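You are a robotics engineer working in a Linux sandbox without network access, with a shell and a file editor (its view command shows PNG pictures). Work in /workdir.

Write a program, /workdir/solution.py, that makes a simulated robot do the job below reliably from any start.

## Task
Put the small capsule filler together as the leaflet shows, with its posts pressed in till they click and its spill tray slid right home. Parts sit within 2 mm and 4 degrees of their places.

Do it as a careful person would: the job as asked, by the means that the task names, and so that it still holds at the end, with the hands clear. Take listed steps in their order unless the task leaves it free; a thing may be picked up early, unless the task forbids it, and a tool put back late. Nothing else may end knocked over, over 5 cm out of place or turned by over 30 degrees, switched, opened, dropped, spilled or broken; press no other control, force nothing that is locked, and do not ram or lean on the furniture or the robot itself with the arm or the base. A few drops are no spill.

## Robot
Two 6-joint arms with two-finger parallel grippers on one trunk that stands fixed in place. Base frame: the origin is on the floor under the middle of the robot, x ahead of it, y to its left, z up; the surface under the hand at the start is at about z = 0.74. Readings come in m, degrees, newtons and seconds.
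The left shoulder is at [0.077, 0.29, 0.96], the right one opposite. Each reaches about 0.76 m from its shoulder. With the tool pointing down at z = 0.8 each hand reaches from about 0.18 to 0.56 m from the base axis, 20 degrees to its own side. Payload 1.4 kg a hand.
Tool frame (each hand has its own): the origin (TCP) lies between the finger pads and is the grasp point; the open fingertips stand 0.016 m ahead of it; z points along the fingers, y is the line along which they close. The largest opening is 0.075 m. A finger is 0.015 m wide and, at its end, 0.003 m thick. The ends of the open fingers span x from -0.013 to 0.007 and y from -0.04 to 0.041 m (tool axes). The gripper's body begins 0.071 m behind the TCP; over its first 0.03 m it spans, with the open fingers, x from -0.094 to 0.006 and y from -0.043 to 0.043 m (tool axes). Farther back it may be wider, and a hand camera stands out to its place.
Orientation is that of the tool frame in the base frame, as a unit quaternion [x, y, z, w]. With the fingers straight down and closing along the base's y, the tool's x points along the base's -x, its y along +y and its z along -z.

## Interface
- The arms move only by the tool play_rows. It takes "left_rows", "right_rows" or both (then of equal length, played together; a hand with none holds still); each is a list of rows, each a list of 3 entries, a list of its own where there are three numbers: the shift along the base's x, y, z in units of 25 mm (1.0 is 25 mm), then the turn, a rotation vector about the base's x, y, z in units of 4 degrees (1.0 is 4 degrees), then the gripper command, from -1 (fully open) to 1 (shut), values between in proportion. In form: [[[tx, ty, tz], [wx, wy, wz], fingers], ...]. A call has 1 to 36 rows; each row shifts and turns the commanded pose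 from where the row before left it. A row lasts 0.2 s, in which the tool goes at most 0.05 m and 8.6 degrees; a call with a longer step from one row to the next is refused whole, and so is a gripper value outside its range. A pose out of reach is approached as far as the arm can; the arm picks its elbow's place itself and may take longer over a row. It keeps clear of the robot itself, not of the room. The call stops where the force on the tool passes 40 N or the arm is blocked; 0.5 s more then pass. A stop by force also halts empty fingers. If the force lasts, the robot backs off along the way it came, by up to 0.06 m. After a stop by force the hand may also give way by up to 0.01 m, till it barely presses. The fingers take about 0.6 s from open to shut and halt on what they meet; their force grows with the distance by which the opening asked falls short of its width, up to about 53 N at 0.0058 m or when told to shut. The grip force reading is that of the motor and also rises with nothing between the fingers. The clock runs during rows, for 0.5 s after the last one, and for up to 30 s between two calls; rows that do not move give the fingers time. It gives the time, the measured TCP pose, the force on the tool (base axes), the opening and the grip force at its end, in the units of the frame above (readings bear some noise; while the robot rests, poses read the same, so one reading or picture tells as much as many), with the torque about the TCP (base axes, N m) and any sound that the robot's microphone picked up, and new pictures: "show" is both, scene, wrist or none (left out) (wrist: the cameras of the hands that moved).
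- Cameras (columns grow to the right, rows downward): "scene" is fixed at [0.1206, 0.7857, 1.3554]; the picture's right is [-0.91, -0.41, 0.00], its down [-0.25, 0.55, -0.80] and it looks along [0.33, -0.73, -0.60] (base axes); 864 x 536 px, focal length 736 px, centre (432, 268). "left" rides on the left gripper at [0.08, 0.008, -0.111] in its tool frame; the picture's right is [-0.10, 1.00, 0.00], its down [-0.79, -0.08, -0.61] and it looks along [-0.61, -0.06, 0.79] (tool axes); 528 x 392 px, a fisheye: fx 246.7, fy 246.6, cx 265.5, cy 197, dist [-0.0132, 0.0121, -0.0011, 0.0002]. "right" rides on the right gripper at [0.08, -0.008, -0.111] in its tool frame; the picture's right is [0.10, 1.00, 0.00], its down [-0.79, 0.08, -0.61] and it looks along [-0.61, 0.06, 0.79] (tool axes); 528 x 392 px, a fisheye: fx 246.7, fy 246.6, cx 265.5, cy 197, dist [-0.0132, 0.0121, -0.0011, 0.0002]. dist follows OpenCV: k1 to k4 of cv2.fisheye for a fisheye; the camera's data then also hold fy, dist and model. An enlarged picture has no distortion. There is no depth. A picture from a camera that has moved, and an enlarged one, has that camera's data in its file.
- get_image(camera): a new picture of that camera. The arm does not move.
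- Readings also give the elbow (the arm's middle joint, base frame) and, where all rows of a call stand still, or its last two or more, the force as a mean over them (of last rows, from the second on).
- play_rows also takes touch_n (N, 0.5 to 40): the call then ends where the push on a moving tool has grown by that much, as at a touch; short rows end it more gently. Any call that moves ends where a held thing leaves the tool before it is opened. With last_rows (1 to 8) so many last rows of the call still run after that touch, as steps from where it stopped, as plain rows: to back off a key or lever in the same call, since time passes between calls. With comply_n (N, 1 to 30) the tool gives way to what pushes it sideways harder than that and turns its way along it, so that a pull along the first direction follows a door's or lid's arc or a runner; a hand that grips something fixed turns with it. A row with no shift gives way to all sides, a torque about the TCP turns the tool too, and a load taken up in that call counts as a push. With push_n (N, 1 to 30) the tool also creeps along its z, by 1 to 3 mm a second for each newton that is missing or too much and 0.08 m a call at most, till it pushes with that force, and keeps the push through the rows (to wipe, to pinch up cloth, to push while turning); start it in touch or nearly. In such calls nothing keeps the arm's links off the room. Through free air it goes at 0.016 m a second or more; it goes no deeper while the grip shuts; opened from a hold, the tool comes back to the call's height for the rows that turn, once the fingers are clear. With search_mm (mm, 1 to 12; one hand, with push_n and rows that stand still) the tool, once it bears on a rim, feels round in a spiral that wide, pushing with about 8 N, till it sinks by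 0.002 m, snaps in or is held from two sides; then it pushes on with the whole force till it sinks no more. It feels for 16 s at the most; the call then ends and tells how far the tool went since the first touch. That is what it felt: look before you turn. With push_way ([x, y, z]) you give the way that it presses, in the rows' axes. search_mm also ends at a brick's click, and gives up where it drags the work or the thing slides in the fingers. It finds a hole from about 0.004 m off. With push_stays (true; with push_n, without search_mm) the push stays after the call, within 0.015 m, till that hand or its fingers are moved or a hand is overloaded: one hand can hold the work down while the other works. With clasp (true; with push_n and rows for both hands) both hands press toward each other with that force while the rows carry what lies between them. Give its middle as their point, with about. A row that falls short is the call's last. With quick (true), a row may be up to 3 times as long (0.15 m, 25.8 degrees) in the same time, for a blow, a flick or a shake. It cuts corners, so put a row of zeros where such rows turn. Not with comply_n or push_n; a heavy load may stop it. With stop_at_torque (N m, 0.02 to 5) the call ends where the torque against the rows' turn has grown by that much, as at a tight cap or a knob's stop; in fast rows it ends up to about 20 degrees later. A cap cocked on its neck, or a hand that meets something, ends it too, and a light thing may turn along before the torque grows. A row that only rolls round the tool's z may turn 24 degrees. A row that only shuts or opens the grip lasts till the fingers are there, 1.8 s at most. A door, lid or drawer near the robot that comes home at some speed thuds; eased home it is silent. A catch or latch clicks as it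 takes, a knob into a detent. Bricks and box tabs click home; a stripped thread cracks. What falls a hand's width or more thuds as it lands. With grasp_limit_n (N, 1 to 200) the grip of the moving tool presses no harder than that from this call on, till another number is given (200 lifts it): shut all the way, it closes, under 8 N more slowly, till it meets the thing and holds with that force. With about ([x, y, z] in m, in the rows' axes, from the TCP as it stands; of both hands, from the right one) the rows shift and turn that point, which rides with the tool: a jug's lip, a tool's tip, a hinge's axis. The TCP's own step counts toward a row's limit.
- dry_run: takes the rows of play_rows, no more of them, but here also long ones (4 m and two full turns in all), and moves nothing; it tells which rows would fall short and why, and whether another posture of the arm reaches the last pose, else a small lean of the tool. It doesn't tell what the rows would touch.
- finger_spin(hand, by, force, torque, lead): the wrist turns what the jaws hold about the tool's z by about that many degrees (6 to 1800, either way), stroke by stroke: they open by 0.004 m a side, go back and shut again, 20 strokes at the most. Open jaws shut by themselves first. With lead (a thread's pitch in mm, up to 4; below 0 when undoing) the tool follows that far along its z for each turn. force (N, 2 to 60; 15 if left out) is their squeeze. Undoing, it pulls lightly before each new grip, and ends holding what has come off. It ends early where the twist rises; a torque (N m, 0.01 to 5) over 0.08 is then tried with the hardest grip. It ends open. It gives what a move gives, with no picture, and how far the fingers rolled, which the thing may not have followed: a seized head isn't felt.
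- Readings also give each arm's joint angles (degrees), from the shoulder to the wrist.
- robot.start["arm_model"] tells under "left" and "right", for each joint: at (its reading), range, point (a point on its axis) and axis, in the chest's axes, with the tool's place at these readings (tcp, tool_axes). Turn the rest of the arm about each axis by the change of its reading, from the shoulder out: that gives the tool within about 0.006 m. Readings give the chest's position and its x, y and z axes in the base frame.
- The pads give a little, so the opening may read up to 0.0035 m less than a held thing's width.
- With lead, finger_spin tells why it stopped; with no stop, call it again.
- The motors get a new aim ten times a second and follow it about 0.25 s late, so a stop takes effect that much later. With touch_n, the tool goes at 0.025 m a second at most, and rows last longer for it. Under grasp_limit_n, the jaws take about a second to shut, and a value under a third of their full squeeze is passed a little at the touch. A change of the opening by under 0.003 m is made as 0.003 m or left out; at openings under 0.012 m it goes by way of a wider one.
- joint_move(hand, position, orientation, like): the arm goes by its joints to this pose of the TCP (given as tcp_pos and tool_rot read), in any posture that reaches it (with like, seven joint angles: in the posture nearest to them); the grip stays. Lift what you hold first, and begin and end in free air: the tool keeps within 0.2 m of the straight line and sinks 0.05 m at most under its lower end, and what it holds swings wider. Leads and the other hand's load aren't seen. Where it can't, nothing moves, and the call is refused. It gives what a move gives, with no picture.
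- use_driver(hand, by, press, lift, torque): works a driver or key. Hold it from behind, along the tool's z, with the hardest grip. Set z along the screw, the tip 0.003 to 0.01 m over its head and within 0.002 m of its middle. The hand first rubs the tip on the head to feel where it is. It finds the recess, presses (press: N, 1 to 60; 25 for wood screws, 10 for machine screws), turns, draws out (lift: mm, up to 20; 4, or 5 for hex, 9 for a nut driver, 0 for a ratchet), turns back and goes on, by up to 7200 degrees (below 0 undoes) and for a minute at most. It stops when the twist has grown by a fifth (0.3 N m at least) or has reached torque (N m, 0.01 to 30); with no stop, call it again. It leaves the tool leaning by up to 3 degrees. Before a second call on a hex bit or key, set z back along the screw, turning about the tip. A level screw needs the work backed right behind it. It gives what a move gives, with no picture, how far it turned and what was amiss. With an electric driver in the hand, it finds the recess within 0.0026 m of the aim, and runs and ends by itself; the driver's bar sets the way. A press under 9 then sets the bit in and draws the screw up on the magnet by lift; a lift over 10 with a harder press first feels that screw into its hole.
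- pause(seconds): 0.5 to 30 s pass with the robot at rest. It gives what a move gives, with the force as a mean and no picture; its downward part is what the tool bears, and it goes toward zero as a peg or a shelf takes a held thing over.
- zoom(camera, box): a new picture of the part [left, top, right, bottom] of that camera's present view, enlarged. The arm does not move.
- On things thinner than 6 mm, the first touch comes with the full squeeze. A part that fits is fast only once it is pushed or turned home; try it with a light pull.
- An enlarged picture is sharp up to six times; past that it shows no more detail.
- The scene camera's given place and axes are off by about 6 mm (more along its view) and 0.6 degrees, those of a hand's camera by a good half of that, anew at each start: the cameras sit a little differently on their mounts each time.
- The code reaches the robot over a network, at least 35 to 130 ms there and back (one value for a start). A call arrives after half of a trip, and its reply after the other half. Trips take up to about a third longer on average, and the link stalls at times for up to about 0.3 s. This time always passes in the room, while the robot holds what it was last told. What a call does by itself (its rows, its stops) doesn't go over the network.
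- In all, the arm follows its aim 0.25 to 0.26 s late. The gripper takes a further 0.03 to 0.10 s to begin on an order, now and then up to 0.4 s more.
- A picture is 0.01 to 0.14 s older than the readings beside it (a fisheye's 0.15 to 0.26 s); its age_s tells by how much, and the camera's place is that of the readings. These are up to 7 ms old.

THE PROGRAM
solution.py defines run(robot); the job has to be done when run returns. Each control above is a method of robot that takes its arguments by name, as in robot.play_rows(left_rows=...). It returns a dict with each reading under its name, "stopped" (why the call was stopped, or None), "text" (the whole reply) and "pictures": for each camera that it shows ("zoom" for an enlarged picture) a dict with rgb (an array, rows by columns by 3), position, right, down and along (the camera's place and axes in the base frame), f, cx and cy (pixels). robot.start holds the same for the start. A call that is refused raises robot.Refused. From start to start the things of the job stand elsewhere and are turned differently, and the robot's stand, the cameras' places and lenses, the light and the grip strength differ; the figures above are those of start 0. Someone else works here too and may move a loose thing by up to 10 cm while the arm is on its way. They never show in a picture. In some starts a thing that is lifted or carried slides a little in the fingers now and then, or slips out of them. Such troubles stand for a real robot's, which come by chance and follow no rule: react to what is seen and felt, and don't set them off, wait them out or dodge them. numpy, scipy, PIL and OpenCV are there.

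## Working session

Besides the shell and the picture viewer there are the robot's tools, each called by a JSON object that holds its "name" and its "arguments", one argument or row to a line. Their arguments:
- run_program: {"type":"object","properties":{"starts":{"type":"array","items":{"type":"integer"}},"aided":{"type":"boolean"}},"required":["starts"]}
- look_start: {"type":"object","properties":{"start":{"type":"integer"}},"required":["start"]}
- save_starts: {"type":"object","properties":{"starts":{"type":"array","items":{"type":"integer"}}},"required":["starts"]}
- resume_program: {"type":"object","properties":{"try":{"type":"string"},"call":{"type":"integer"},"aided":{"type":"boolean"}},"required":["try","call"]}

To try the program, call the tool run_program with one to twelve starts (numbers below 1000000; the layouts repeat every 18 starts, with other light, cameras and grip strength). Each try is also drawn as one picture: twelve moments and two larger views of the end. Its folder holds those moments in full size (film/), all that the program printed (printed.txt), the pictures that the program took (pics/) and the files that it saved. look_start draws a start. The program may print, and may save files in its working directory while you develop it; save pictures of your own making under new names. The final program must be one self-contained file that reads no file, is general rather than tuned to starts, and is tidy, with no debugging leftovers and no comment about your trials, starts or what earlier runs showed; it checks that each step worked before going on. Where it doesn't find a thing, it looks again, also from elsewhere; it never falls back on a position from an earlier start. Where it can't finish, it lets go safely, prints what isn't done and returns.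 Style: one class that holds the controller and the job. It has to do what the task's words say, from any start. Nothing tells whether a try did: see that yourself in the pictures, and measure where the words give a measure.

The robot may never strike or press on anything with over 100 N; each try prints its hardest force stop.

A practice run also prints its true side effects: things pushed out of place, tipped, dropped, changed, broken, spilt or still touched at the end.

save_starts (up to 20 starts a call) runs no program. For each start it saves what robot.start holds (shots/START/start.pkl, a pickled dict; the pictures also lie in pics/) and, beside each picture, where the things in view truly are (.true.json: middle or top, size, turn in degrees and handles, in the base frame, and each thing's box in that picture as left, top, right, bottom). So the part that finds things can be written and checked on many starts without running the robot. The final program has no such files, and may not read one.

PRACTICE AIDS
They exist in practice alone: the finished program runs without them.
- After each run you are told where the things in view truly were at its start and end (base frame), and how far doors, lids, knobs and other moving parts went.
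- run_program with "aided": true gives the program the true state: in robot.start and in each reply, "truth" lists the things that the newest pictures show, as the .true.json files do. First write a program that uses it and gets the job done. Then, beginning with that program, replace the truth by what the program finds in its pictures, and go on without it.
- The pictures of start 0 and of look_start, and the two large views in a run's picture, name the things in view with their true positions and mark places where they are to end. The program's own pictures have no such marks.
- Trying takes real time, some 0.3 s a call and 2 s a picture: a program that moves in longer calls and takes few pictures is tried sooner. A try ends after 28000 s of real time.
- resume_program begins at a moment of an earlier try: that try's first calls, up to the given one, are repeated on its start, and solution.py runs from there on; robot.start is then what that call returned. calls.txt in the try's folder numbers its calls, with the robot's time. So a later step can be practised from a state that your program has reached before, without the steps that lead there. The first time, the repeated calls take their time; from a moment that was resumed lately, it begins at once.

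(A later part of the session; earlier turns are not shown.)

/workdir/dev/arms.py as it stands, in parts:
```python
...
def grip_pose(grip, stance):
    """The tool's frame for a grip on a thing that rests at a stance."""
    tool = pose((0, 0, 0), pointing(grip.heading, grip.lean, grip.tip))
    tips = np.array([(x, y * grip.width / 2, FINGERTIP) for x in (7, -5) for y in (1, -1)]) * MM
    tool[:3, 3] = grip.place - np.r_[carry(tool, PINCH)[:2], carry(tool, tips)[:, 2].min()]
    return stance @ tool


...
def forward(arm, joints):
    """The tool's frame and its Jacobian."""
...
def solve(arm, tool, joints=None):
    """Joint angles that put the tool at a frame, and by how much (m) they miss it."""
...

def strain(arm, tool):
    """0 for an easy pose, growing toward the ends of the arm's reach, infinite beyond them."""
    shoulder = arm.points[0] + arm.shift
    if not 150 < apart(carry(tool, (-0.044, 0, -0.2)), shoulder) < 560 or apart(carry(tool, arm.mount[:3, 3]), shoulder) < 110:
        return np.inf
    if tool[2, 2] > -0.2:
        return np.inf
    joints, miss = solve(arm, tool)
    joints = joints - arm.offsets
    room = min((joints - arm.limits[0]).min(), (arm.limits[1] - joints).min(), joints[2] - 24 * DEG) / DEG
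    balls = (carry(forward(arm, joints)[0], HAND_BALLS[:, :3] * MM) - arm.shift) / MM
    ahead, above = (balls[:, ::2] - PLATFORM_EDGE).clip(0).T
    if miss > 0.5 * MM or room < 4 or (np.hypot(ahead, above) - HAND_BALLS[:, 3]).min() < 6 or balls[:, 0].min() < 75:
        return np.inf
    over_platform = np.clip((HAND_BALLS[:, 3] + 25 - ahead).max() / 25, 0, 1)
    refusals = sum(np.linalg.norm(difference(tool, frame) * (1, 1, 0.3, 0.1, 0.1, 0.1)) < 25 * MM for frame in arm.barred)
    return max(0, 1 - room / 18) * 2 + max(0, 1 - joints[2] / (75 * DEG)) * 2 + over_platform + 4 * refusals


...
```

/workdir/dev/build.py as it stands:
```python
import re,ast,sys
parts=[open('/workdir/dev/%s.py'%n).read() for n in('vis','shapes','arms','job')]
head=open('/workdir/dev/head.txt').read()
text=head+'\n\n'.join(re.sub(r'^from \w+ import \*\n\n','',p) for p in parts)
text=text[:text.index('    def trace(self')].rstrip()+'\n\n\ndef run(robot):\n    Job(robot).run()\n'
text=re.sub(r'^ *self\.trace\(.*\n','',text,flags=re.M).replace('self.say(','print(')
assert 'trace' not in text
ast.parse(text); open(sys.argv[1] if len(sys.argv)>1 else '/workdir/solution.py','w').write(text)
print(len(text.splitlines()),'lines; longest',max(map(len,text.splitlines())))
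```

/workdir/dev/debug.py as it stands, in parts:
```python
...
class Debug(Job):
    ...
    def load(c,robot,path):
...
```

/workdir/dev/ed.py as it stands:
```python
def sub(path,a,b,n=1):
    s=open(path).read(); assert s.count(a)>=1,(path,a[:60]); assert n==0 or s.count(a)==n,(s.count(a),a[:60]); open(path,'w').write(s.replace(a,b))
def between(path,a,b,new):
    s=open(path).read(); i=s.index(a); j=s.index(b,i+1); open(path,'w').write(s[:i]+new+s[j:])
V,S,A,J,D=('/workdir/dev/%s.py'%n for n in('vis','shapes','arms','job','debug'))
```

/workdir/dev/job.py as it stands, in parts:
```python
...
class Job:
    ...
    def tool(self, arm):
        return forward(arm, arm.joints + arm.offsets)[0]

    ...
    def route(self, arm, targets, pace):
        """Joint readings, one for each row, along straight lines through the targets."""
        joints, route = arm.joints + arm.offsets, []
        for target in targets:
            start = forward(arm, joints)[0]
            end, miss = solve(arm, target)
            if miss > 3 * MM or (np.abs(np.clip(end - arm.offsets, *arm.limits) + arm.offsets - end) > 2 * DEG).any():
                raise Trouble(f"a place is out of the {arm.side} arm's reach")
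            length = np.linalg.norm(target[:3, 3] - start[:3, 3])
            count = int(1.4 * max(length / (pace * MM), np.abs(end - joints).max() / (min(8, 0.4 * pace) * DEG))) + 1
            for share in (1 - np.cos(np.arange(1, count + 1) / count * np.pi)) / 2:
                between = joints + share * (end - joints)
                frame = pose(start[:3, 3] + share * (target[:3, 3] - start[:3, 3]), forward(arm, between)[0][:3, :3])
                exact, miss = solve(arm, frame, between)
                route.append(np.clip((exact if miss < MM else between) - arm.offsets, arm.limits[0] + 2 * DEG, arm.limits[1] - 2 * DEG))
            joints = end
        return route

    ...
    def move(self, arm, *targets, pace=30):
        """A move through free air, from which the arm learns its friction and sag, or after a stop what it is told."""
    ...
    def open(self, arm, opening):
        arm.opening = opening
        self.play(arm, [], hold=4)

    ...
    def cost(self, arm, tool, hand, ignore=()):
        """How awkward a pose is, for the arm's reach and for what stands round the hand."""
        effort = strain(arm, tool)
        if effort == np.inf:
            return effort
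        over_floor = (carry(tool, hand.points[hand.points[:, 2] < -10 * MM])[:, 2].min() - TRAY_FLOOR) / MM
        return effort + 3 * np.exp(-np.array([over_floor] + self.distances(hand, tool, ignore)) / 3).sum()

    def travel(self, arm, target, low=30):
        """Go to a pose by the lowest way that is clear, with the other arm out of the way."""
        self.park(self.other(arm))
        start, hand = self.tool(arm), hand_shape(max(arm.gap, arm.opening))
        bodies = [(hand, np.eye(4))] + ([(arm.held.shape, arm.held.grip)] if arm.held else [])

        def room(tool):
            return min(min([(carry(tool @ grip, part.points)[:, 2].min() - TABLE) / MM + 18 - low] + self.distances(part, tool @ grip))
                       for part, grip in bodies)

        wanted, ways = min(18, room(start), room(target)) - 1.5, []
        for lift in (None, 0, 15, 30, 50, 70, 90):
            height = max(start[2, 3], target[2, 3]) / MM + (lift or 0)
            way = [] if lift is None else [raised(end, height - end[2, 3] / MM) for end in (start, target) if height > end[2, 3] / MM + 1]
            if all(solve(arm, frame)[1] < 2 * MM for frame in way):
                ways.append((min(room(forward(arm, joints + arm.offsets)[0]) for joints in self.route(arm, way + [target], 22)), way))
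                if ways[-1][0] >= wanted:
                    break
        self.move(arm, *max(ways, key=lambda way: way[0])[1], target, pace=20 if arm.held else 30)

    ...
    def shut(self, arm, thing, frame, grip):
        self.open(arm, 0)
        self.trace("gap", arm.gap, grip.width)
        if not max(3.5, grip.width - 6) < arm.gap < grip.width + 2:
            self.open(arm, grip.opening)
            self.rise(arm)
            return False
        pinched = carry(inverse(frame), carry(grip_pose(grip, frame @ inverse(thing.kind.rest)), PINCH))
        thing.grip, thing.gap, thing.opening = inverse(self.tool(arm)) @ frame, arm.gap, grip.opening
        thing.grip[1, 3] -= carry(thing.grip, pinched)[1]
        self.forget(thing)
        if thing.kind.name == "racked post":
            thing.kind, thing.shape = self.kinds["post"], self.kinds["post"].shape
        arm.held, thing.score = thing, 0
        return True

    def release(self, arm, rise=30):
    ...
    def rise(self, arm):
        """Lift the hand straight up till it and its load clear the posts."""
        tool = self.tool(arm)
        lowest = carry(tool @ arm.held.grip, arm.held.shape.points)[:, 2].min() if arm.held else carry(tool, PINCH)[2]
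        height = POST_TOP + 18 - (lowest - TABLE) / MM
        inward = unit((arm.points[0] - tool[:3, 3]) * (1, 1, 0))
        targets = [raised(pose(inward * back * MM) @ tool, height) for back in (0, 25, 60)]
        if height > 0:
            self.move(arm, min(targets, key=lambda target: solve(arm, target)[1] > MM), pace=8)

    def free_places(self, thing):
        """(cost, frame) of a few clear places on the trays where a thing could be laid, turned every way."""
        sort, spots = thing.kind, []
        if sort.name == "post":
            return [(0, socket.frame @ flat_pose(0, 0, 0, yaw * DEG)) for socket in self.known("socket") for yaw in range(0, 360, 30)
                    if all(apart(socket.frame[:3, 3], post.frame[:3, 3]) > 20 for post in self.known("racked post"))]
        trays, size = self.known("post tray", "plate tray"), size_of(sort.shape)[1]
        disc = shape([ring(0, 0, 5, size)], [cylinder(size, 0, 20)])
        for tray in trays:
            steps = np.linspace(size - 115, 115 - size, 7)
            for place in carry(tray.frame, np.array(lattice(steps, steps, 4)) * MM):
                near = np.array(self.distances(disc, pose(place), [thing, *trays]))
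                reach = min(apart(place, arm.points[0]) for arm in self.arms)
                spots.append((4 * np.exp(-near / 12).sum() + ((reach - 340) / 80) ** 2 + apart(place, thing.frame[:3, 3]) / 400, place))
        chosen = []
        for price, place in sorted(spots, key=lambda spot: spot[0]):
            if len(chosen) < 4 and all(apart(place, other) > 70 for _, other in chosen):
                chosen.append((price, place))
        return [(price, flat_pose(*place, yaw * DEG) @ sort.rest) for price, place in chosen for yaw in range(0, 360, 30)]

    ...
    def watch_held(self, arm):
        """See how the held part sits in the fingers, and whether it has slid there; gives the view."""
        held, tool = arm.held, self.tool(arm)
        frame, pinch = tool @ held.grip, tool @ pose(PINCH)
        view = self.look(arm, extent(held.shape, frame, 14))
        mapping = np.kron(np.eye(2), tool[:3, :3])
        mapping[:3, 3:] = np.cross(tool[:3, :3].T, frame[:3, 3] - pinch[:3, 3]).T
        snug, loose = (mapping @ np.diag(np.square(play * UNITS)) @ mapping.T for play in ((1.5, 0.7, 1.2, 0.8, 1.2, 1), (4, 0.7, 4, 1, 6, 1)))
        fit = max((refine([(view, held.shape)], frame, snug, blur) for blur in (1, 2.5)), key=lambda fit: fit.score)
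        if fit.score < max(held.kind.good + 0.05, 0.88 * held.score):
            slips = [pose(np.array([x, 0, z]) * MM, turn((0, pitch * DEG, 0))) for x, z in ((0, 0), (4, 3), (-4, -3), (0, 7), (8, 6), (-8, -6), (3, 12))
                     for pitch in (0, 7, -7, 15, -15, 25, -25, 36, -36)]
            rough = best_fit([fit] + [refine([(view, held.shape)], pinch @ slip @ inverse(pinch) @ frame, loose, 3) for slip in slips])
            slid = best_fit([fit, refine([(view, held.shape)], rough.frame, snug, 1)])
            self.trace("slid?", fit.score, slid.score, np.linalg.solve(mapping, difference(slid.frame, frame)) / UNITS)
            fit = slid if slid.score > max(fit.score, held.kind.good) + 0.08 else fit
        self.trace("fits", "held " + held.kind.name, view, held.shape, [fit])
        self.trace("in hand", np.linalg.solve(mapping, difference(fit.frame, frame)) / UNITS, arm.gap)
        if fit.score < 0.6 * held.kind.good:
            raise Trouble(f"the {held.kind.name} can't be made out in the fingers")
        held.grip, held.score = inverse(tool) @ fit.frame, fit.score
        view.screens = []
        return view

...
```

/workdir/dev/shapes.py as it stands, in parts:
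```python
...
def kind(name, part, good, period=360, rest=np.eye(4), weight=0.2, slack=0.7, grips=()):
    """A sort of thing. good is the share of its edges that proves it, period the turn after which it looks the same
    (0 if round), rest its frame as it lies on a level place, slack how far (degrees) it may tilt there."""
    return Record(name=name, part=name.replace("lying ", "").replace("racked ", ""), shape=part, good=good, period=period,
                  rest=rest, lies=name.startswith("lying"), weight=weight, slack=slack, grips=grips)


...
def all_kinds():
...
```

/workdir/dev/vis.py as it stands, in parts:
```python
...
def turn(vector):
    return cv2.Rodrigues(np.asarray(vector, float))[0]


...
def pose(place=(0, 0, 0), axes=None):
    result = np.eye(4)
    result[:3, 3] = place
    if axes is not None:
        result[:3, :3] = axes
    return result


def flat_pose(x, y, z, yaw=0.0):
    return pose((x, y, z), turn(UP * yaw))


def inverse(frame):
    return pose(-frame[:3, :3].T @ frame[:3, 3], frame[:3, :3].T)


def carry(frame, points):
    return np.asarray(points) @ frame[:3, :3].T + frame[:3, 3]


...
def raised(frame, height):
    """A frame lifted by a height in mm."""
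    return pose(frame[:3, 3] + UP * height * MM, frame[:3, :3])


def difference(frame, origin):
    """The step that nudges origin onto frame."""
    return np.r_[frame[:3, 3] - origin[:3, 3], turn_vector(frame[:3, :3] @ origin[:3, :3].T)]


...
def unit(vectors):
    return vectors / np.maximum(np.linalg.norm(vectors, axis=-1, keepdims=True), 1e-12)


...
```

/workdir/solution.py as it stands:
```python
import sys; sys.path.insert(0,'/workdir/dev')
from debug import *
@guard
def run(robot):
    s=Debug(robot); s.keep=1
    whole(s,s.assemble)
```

```bash
cd /workdir; awk -F'[][]' '($2>=476 && $2<=490) || ($2>=308 && $2<=318)' runs/037_start46/log.txt | cut -c1-170; echo; awk -F'[][]' '($2>=404 && $2<=416)' runs/037_start31/log.txt | cut -c1-170; grep -h -A3 pry runs/037_start{19,20,21}/log.txt | tr -d '\n' | cut -c1-600; tail -3 runs/037_start46/calls.txt | cut -c1-200
```

```text
[310] #131 held spacer 0.69 (319.3 -31.9 834.8 yaw -10.9 tilt 1.5) 39 f1762 x6..530 y16..517
[310] in hand [ 0.13 -0.02 -0.18 -0.1  -0.08  0.04] 12.2
[311] #132 assembly 0.57 (345.4 23.0 741.0 yaw -131.5 tilt 0.9) 962 f606 x52..474 y1..529
[313] slid? 0.6 0.71 [-7.2  -0.02 -4.99 -0.07 37.82  0.07]
[313] #133 held spacer 0.71 (317.5 -35.1 825.6 yaw -17.3 tilt 38.9) 40 f1762 x4..529 y16..517
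[313] in hand [-7.2  -0.02 -4.99 -0.07 37.82  0.07] 12.2
[314] #134 assembly 0.53 (346.0 22.0 740.5 yaw -131.5 tilt 0.9) 895 f678 x72..455 y3..528
[314] TROUBLE a place is out of the left arm's reach
[316] #135 held spacer 0.78 (317.3 -33.5 830.8 yaw -17.0 tilt 39.2) 40 f1806 x4..533 y32..498
[316] in hand [ 1.1   0.01  0.6   0.04  0.3  -0.07] 12.2
[316] bring 2.25
[318] slid? 0.38 0.68 [  2.98   0.1    3.93   0.01 -38.32  -0.  ]
[318] #136 held spacer 0.68 (321.9 -37.3 832.4 yaw -106.9 tilt 38.0) 40 f1781 x2..529 y63..469
[318] in hand [  2.98   0.1    3.93   0.01 -38.32  -0.  ] 12.2
[476] #200 assembly 0.55 (347.6 20.2 740.9 yaw -131.3 tilt 0.7) 686 f535 x115..412 y2..528
[476] trim 0 [-1.18 -2.02]
[477] trim 1 [-0.41 -0.42]
[477] lined up 10.0 [-0.97  0.43 13.61 -0.72  0.31 -0.35]
[478] dipped 10.0 [ 0.84 -0.56  5.52 -0.83 -0.25 -0.27]
[479] lowered 2.0 [ 0.25 -1.28  4.8  -0.21 -0.12 -0.01]
[480] #201 held tamper 0.73 (347.2 21.3 802.8 yaw 48.7 tilt 0.9) 119 f652 x96..430 y2..529
[480] in hand [ 0.02  0.   -0.02  0.09 -0.05 -0.04] 12.2
[481] #202 assembly 0.58 (346.3 21.2 740.9 yaw -131.1 tilt 1.0) 650 f513 x115..412 y3..528
[482] lowered 1 [ 0.96  0.18  2.6  -0.14 -0.03 -0.24]
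[483] TROUBLE a place is out of the right arm's reach
[485] #203 assembly 0.65 (346.4 21.3 741.0 yaw -131.0 tilt 0.9) 382 f459 x99..427 y3..530
[486] #204 set tamper 0.62 (347.7 20.8 799.7 yaw -131.6 tilt 2.5) 135 f750 x117..411 y2..528
[486] lies [ 0.09  0.6   1.72 -1.09  2.28 -0.5 ]
[486] DONE
[486] TROUBLE a place is out of the right arm's reach
[486] TROUBLE a place is out of the right arm's reach
[486] TROUBLE a place is out of the right arm's reach
[489] VERDICT GOOD n=13 worst=1.4 [] cpu 109 real 921 sim 867

[404] #175 yellow plate 0.76 0.76 0.76 (509.1 -156.7 740.1 yaw 98.4 tilt 0.6) 431 f497 x86..441 y2..529
[405] trim 0 [-2.71  0.36]
[406] trim 1 [0.22 0.54]
[406] at grip [-0.1   0.6  -0.17 -0.06 -0.45  0.02]
[407] gap 53.0 54
[409] #176 held yellow plate 0.66 (509.5 -156.3 764.4 yaw 98.4 tilt 1.2) 378 f450 x70..456 y4..530
[409] in hand [-0.02  0.04 -0.24 -0.71 -0.14  0.1 ] 53.0
[409] bring 0.94
[409] TROUBLE a place is out of the right arm's reach
[411] #177 held yellow plate 0.62 (509.7 -157.1 831.3 yaw 98.4 tilt 1.2) 376 f448 x71..456 y4..529
[411] in hand [-0.01  0.03 -0.01 -0.12  0.03 -0.02] 53.0
[411] bring 0.94
[411] TROUBLE a place is out of the right arm's reach
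[443] pry [[ -5.73  10.19] [-29.71   9.28] [ -2.54 -73.72] [-26.52 -74.63]]--[450] pry [[ 15.84 -49.85] [ 14.97 -73.84] [-68.1  -46.81] [-68.97 -70.8 ]]--[512] pry [[  -6.68 -106.29] [  17.01 -106.48] [  -7.2   -86.72] [  16.49  -86.52]]
487 868.7 s get_image
488 868.8 s get_image
489 868.8 s get_image
```

View /workdir/runs/037_start46/film.png

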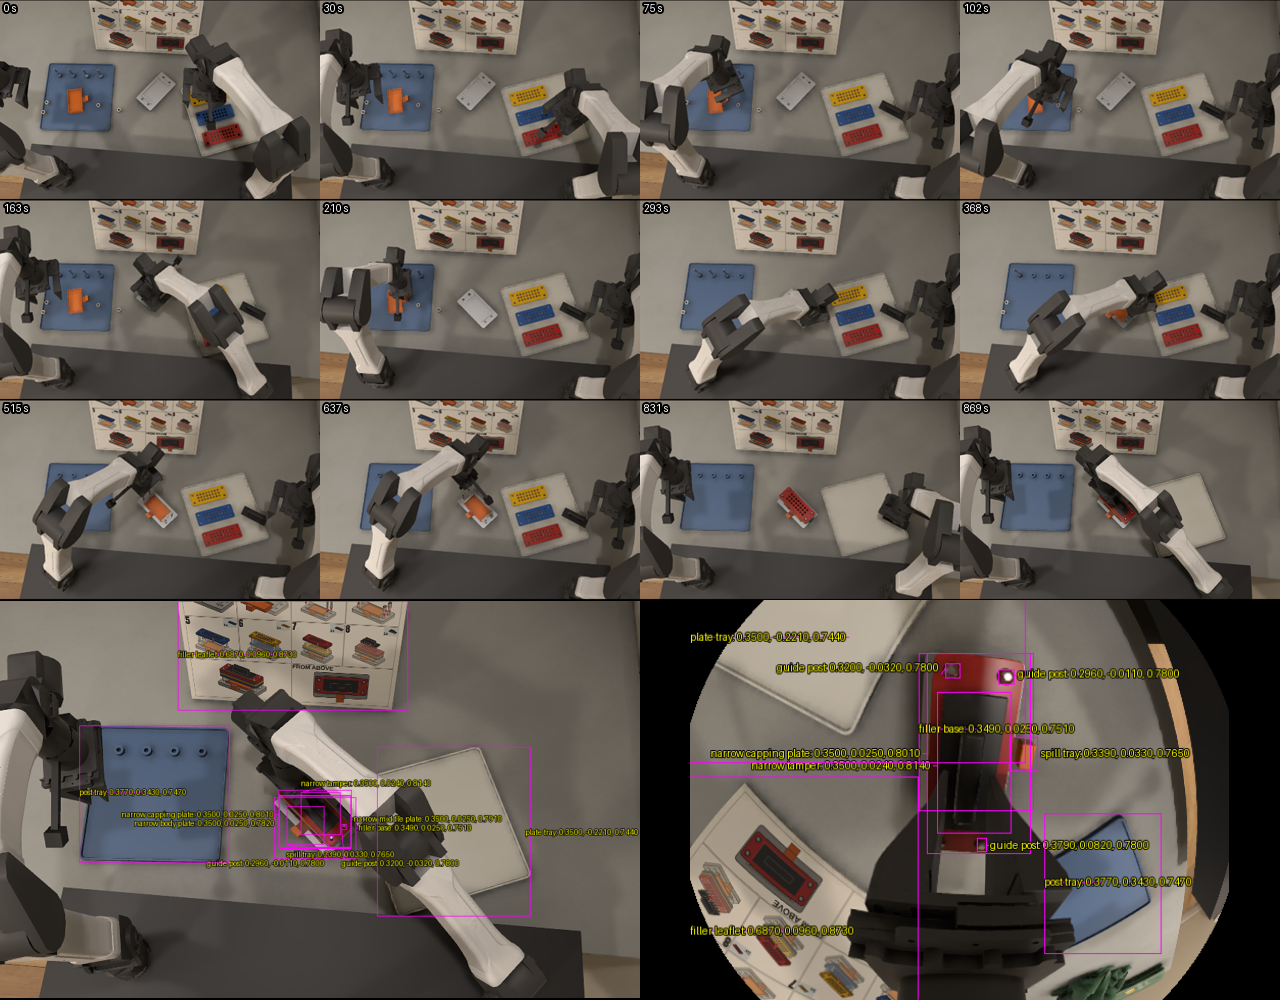

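```bash
cd /workdir/dev; cat off.py; cat > t23.py <<'E'
from debug import *
d=pickle.load(open('/workdir/runs/037_start46/step12.state','rb')); arm=d['right']; print(arm.limits/DEG, arm.offsets/DEG)
K=all_kinds(); 
for g in K['tamper'].grips:
  for yaw in (0,180):
    F=d['base'].frame@flat_pose(0,0,.057,yaw*DEG); tool=grip_pose(g,F)
    if strain(arm,tool)<9: print(g.heading,g.lean,yaw,[(round(float(strain(arm,raised(tool,h))),1),) for h in(0,30,60)],[((solve(arm,raised(tool,h))[0]-arm.offsets)/DEG).round() for h in (0,60)])
E
python3 t23.py; grep -E "grip tamper|bring" ../runs/037_start46/log.txt | tail -3; awk -F'[][]' '($2>=448 && $2<=476)' ../runs/037_start46/log.txt | cut -c1-150;  awk -F'[][]' '($2>=316 && $2<=345)' ../runs/037_start46/log.txt | grep -v trim | cut -c1-150
```

```text
import sys; sys.path.insert(0,'/workdir/dev')
from debug import *
import glob
from mont import mont
def load(p):
    d=pickle.load(open(p,'rb'))
    v=make_view(dict(rgb=d['rgb'],f=d['f'],cx=d['centre'][0]+.5,cy=d['centre'][1]+.5),d['camera'])
    v.clear=np.unpackbits(d['clear'])[:v.clear.size].reshape(v.clear.shape)
    return d,v
class Fake:
    def __init__(s,n): s.start=pickle.load(open(f'/workdir/shots/{n}/start.pkl','rb'))
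[[-148.  -88.    2.  -88.    2. -118.]
 [ 173.  118.  175.   88.  178.  118.]] [-0.19  0.38  0.08 -0.01 -1.   -1.38]
0 0 180 [(0.4,), (0.7,), (1.6,)] [array([49., 54., 60., 66., 91.,  1.]), array([49., 52., 49., 78., 91.,  1.])]
0 8 180 [(0.0,), (0.1,), (0.2,)] [array([49., 44., 76., 51., 91.,  1.]), array([49., 41., 67., 63., 91.,  1.])]
0 16 180 [(0.0,), (0.0,), (0.0,)] [array([49., 36., 90., 38., 91.,  1.]), array([49., 32., 82., 49., 91.,  1.])]
0 24 180 [(0.0,), (0.0,), (0.0,)] [array([ 49.,  30., 102.,  24.,  91.,   1.]), array([49., 25., 94., 36., 91.,  1.])]
0 32 180 [(0.0,), (0.0,), (0.0,)] [array([ 49.,  25., 112.,  11.,  91.,   1.]), array([ 49.,  19., 106.,  23.,  91.,   1.])]
180 0 0 [(0.4,), (0.7,), (1.6,)] [array([49., 54., 60., 66., 91.,  1.]), array([49., 52., 49., 78., 91.,  1.])]
180 8 0 [(0.0,), (0.1,), (0.2,)] [array([49., 44., 76., 51., 91.,  1.]), array([49., 41., 67., 63., 91.,  1.])]
180 16 0 [(0.0,), (0.0,), (0.0,)] [array([49., 36., 90., 38., 91.,  1.]), array([49., 32., 82., 49., 91.,  1.])]
180 24 0 [(0.0,), (0.0,), (0.0,)] [array([ 49.,  30., 102.,  24.,  91.,   1.]), array([49., 25., 94., 36., 91.,  1.])]
180 32 0 [(0.0,), (0.0,), (0.0,)] [array([ 49.,  25., 112.,  11.,  91.,   1.]), array([ 49.,  19., 106.,  23.,  91.,   1.])]
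[452] grip tamper 0.22 0 8
[456] grip tamper 0.18 0 8
[467] bring 2.07
[448] lowered 1 [ 0.22 -1.34  2.15 -0.19 -0.2  -0.03]
[451] #188 assembly 0.59 (347.7 23.7 740.3 yaw -131.2 tilt 0.2) 216 f430 x88..438 y5..530
[452] #189 set red plate 0.78 (348.0 23.3 795.7 yaw -131.2 tilt 0.4) 368 f507 x99..429 y4..529
[452] lies [ 0.26  0.54  0.46 -0.47  0.03 -0.04]
[452] saved step12
[452] cpu 100 real 877 sim 808
[452] grip tamper 0.22 0 8
[454] #190 tamper 0.23 0.11 0.10 (366.4 -351.7 752.3 yaw 63.6 tilt 11.2) 166 f703 x81..446 y4..529
[456] #191 tamper 0.86 0.86 0.86 0.86 0.86 (332.8 -364.5 742.5 yaw 65.5 tilt 6.3) 217 f473 x2..525 y-48..527
[456] grip tamper 0.18 0 8
[458] #192 tamper 0.76 0.76 0.53 (332.6 -362.4 741.6 yaw 65.3 tilt 1.0) 173 f699 x81..446 y3..529
[460] #193 tamper 0.76 0.76 0.76 (332.1 -362.4 741.5 yaw 65.4 tilt 0.7) 156 f773 x93..438 y4..529
[461] trim 0 [-2.11  0.81]
[462] trim 1 [0.22 0.92]
[463] at grip [ 0.09  1.13 -0.08  0.25  0.04  0.22]
[464] gap 12.2 13
[464] pry [[  13.04  -51.12]
[467] slid? 0.55 0.79 [  1.52   0.13  -0.24  -0.73 -13.67  -0.3 ]
[467] #194 held tamper 0.79 (329.7 -347.0 772.3 yaw 66.3 tilt 14.7) 120 f670 x77..450 y1..530
[467] in hand [  1.52   0.13  -0.24  -0.73 -13.67  -0.3 ] 12.2
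[467] bring 2.07
[469] #195 held tamper 0.78 (349.7 28.3 827.2 yaw 48.8 tilt 1.0) 119 f652 x95..432 y1..528
[469] in hand [-0.09  0.08  0.54 -0.07 -0.38 -0.12] 12.2
[470] #196 assembly 0.62 (345.6 22.6 740.9 yaw -130.9 tilt 0.8) 553 f456 x102..425 y4..530
[472] #197 held tamper 0.76 (348.8 23.4 815.3 yaw 49.4 tilt 0.8) 119 f652 x96..430 y1..529
[472] in hand [-0.06  0.01  0.05 -0.01  0.12 -0.03] 12.2
[473] #198 assembly 0.64 (347.3 20.8 741.2 yaw -131.2 tilt 0.8) 641 f537 x117..411 y2..529
[475] #199 held tamper 0.77 (350.1 19.5 811.9 yaw 48.7 tilt 0.7) 119 f652 x96..430 y2..529
[475] in hand [-0.02  0.    0.11 -0.01 -0.11  0.02] 12.2
[476] #200 assembly 0.55 (347.6 20.2 740.9 yaw -131.3 tilt 0.7) 686 f535 x115..412 y2..528
[476] trim 0 [-1.18 -2.02]
[316] #135 held spacer 0.78 (317.3 -33.5 830.8 yaw -17.0 tilt 39.2) 40 f1806 x4..533 y32..498
[316] in hand [ 1.1   0.01  0.6   0.04  0.3  -0.07] 12.2
[316] bring 2.25
[318] slid? 0.38 0.68 [  2.98   0.1    3.93   0.01 -38.32  -0.  ]
[318] #136 held spacer 0.68 (321.9 -37.3 832.4 yaw -106.9 tilt 38.0) 40 f1781 x2..529 y63..469
[318] in hand [  2.98   0.1    3.93   0.01 -38.32  -0.  ] 12.2
[319] #137 assembly 0.60 (345.1 23.4 740.7 yaw -131.0 tilt 0.9) 1132 f208 x-30..540 y27..413
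[322] #138 held spacer 0.67 (318.9 -33.0 819.4 yaw -100.8 tilt 0.9) 39 f1762 x5..532 y22..518
[322] in hand [-0.06 -0.04  0.14 -0.07  0.14  0.02] 12.2
[323] #139 assembly 0.58 (346.3 24.9 740.4 yaw -131.1 tilt 0.9) 1228 f408 x-5..526 y88..442
[328] lined up 32.0 [ 0.55  0.09 33.38  0.06 -0.26  0.25]
[329] dipped 32.0 [ 0.43 -0.77 28.89 -0.39 -0.12  0.24]
[330] lowered 24.0 [ 0.04 -0.08 24.86  0.   -0.04 -0.04]
[331] #140 held spacer 0.70 (318.3 -31.8 807.1 yaw -101.1 tilt 0.8) 39 f1762 x5..531 y21..518
[331] in hand [ 0.01 -0.01 -0.02 -0.06 -0.03  0.02] 12.2
[332] #141 assembly 0.59 (346.2 24.3 740.8 yaw -131.3 tilt 0.7) 1229 f380 x-4..524 y93..438
[333] lowered 1 [ 0.71 -0.44  1.97 -0.03 -0.24 -0.05]
[336] #142 assembly 0.62 (345.9 23.6 741.7 yaw -131.3 tilt 0.8) 1135 f346 x-8..526 y81..446
[337] #143 set spacer 0.70 (316.9 -33.5 761.4 yaw -131.3 tilt 0.6) 38 f1271 x147..380 y5..528
[337] lies [ 0.28 -0.12 -0.1   0.11  0.15  0.  ]
[337] saved step8
[337] cpu 77 real 700 sim 608
[337] grip spacer 2.24 60 13
[339] #144 spacer 0.86 0.86 0.86 (293.7 462.8 744.7 yaw 0.3 tilt 1.1) 83 f1717 x3..531 y13..522
[341] #145 spacer 0.76 0.76 0.76 (294.9 463.7 745.1 yaw 0.4 tilt 1.2) 83 f1969 x46..487 y38..499
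[343] at grip [ 1.24 -0.41 -0.06 -0.21  0.24 -0.34]
[344] gap 12.2 14
```

```bash
cd /workdir/dev; python3 - <<'E'
from ed import *
sub(J,'''        if thing.kind.name == "racked post":
            thing.kind, thing.shape = self.kinds["post"], self.kinds["post"].shape
''','''        if thing.kind.name == "racked post":
            thing.kind = self.kinds["post"]
        if thing.kind.part in SMALL:
            thing.shape = self.kinds["lying " + thing.kind.part].shape
''')
sub(J,'''fit = slid if slid.score > max(fit.score, held.kind.good) + 0.08 else fit''','''doubt = 0.08 + 0.1 * np.linalg.norm(difference(slid.frame, frame)[3:])
            fit = slid if slid.score > max(fit.score, held.kind.good) + doubt else fit''')
sub(A,'''def strain(arm, tool):''','''def eased(arm, tool):
    """A pose, leaned about the fingertips as far as it takes to bring it into the arm's range; None if no lean does."""
    pivot, axis = pose(carry(tool, PINCH)), np.cross(unit((tool[:3, 3] - arm.points[0]) * (1, 1, 0)), UP)
    for lean in (0, 2, -2, 4, -4, 7, -7, 11, -11, 16, -16, 22, -22, 30, -30):
        leaned = pivot @ pose(axes=turn(axis * lean * DEG)) @ inverse(pivot) @ tool
        joints, miss = solve(arm, leaned)
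        if miss < 2 * MM and (joints - arm.offsets > arm.limits[0]).all() and (joints - arm.offsets < arm.limits[1]).all():
            return leaned
    return None


def strain(arm, tool):''')
between(J,'''        for target in targets:
            start = forward''','''            length = np''','''        for target in (eased(arm, target) for target in targets):
            if target is None:
                raise Trouble(f"a place is out of the {arm.side} arm's reach")
            start, end = forward(arm, joints)[0], solve(arm, target)[0]
''')
sub(J,'if all(solve(arm, frame)[1] < 2 * MM for frame in way):','if all(eased(arm, frame) is not None for frame in way):')
between(J,'''        inward = unit((arm.points[0]''','''    def free_places''','''        if height > 0:
            self.move(arm, raised(tool, height), pace=8)

''')
sub(J,'''        return effort + 3 * np.exp(''','''        effort += min(3, strain(arm, raised(tool, 45))) / 3
        return effort + 3 * np.exp(''')
E
cd ..; for d in runs/03[47]_* runs/029_* runs/027_*; do echo -n "$(basename $d) L$(( ${d##*start} % 18 )): "; grep -h "in hand" $d/log.txt | python3 -c "
import sys,re
o=[]
for l in sys.stdin:
    m=re.match(r'\[(\d+)\] in hand \[(.*)\]',l); v=[float(x) for x in m[2].split()]
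    if abs(v[4])>4.5 or abs(v[2])>4 or abs(v[0])>4.5: o.append('%s(%.0f,%.0f,%.0f)'%(m[1],v[0],v[2],v[4]))
print(' '.join(o[:9]))"; done; grep -l "slipped out\|leaves\|has left" runs/0[23]*/log.txt | tr '\n' ' '
```

```text
034_start0 L0: 
034_start10 L10: 453(-1,1,-9)
034_start14 L14: 
034_start15 L15: 247(-5,-1,-1)
034_start5 L5: 
034_start6 L6: 
034_start7 L7: 
034_start8 L8: 
037_start19 L1: 
037_start20 L2: 
037_start21 L3: 517(0,5,0)
037_start22 L4: 
037_start25 L7: 
037_start27 L9: 455(1,6,-1)
037_start28 L10: 467(2,-0,-14)
037_start30 L12: 
037_start31 L13: 
037_start35 L17: 
037_start45 L9: 
037_start46 L10: 313(-7,-5,38) 318(3,4,-38) 467(2,-0,-14)
029_start10 L10: 
029_start11 L11: 
029_start16 L16: 419(1,5,-1)
029_start17 L17: 
029_start3 L3: 
029_start9 L9: 
027_start1 L1: 
027_start2 L2: 
```

```bash
cd /workdir/dev; python3 build.py; python3 -m pyflakes ../solution.py 2>&1 | head; grep -n "tilt_of\|TAMPER_CORNERS" ../solution.py | head
```

```text
1804 lines; longest 158
python3.13: No module named pyflakes
80:def tilt_of(frame):
478:TAMPER_PINS, TAMPER_CORNERS = 10, np.array([(x, y, 0) for x in (-42, 42) for y in (-12, 12)]) * MM
528:    tamper.points = np.vstack([tamper.points, TAMPER_CORNERS])
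1471:        pins = carry(tool @ arm.held.grip, TAMPER_CORNERS)
```

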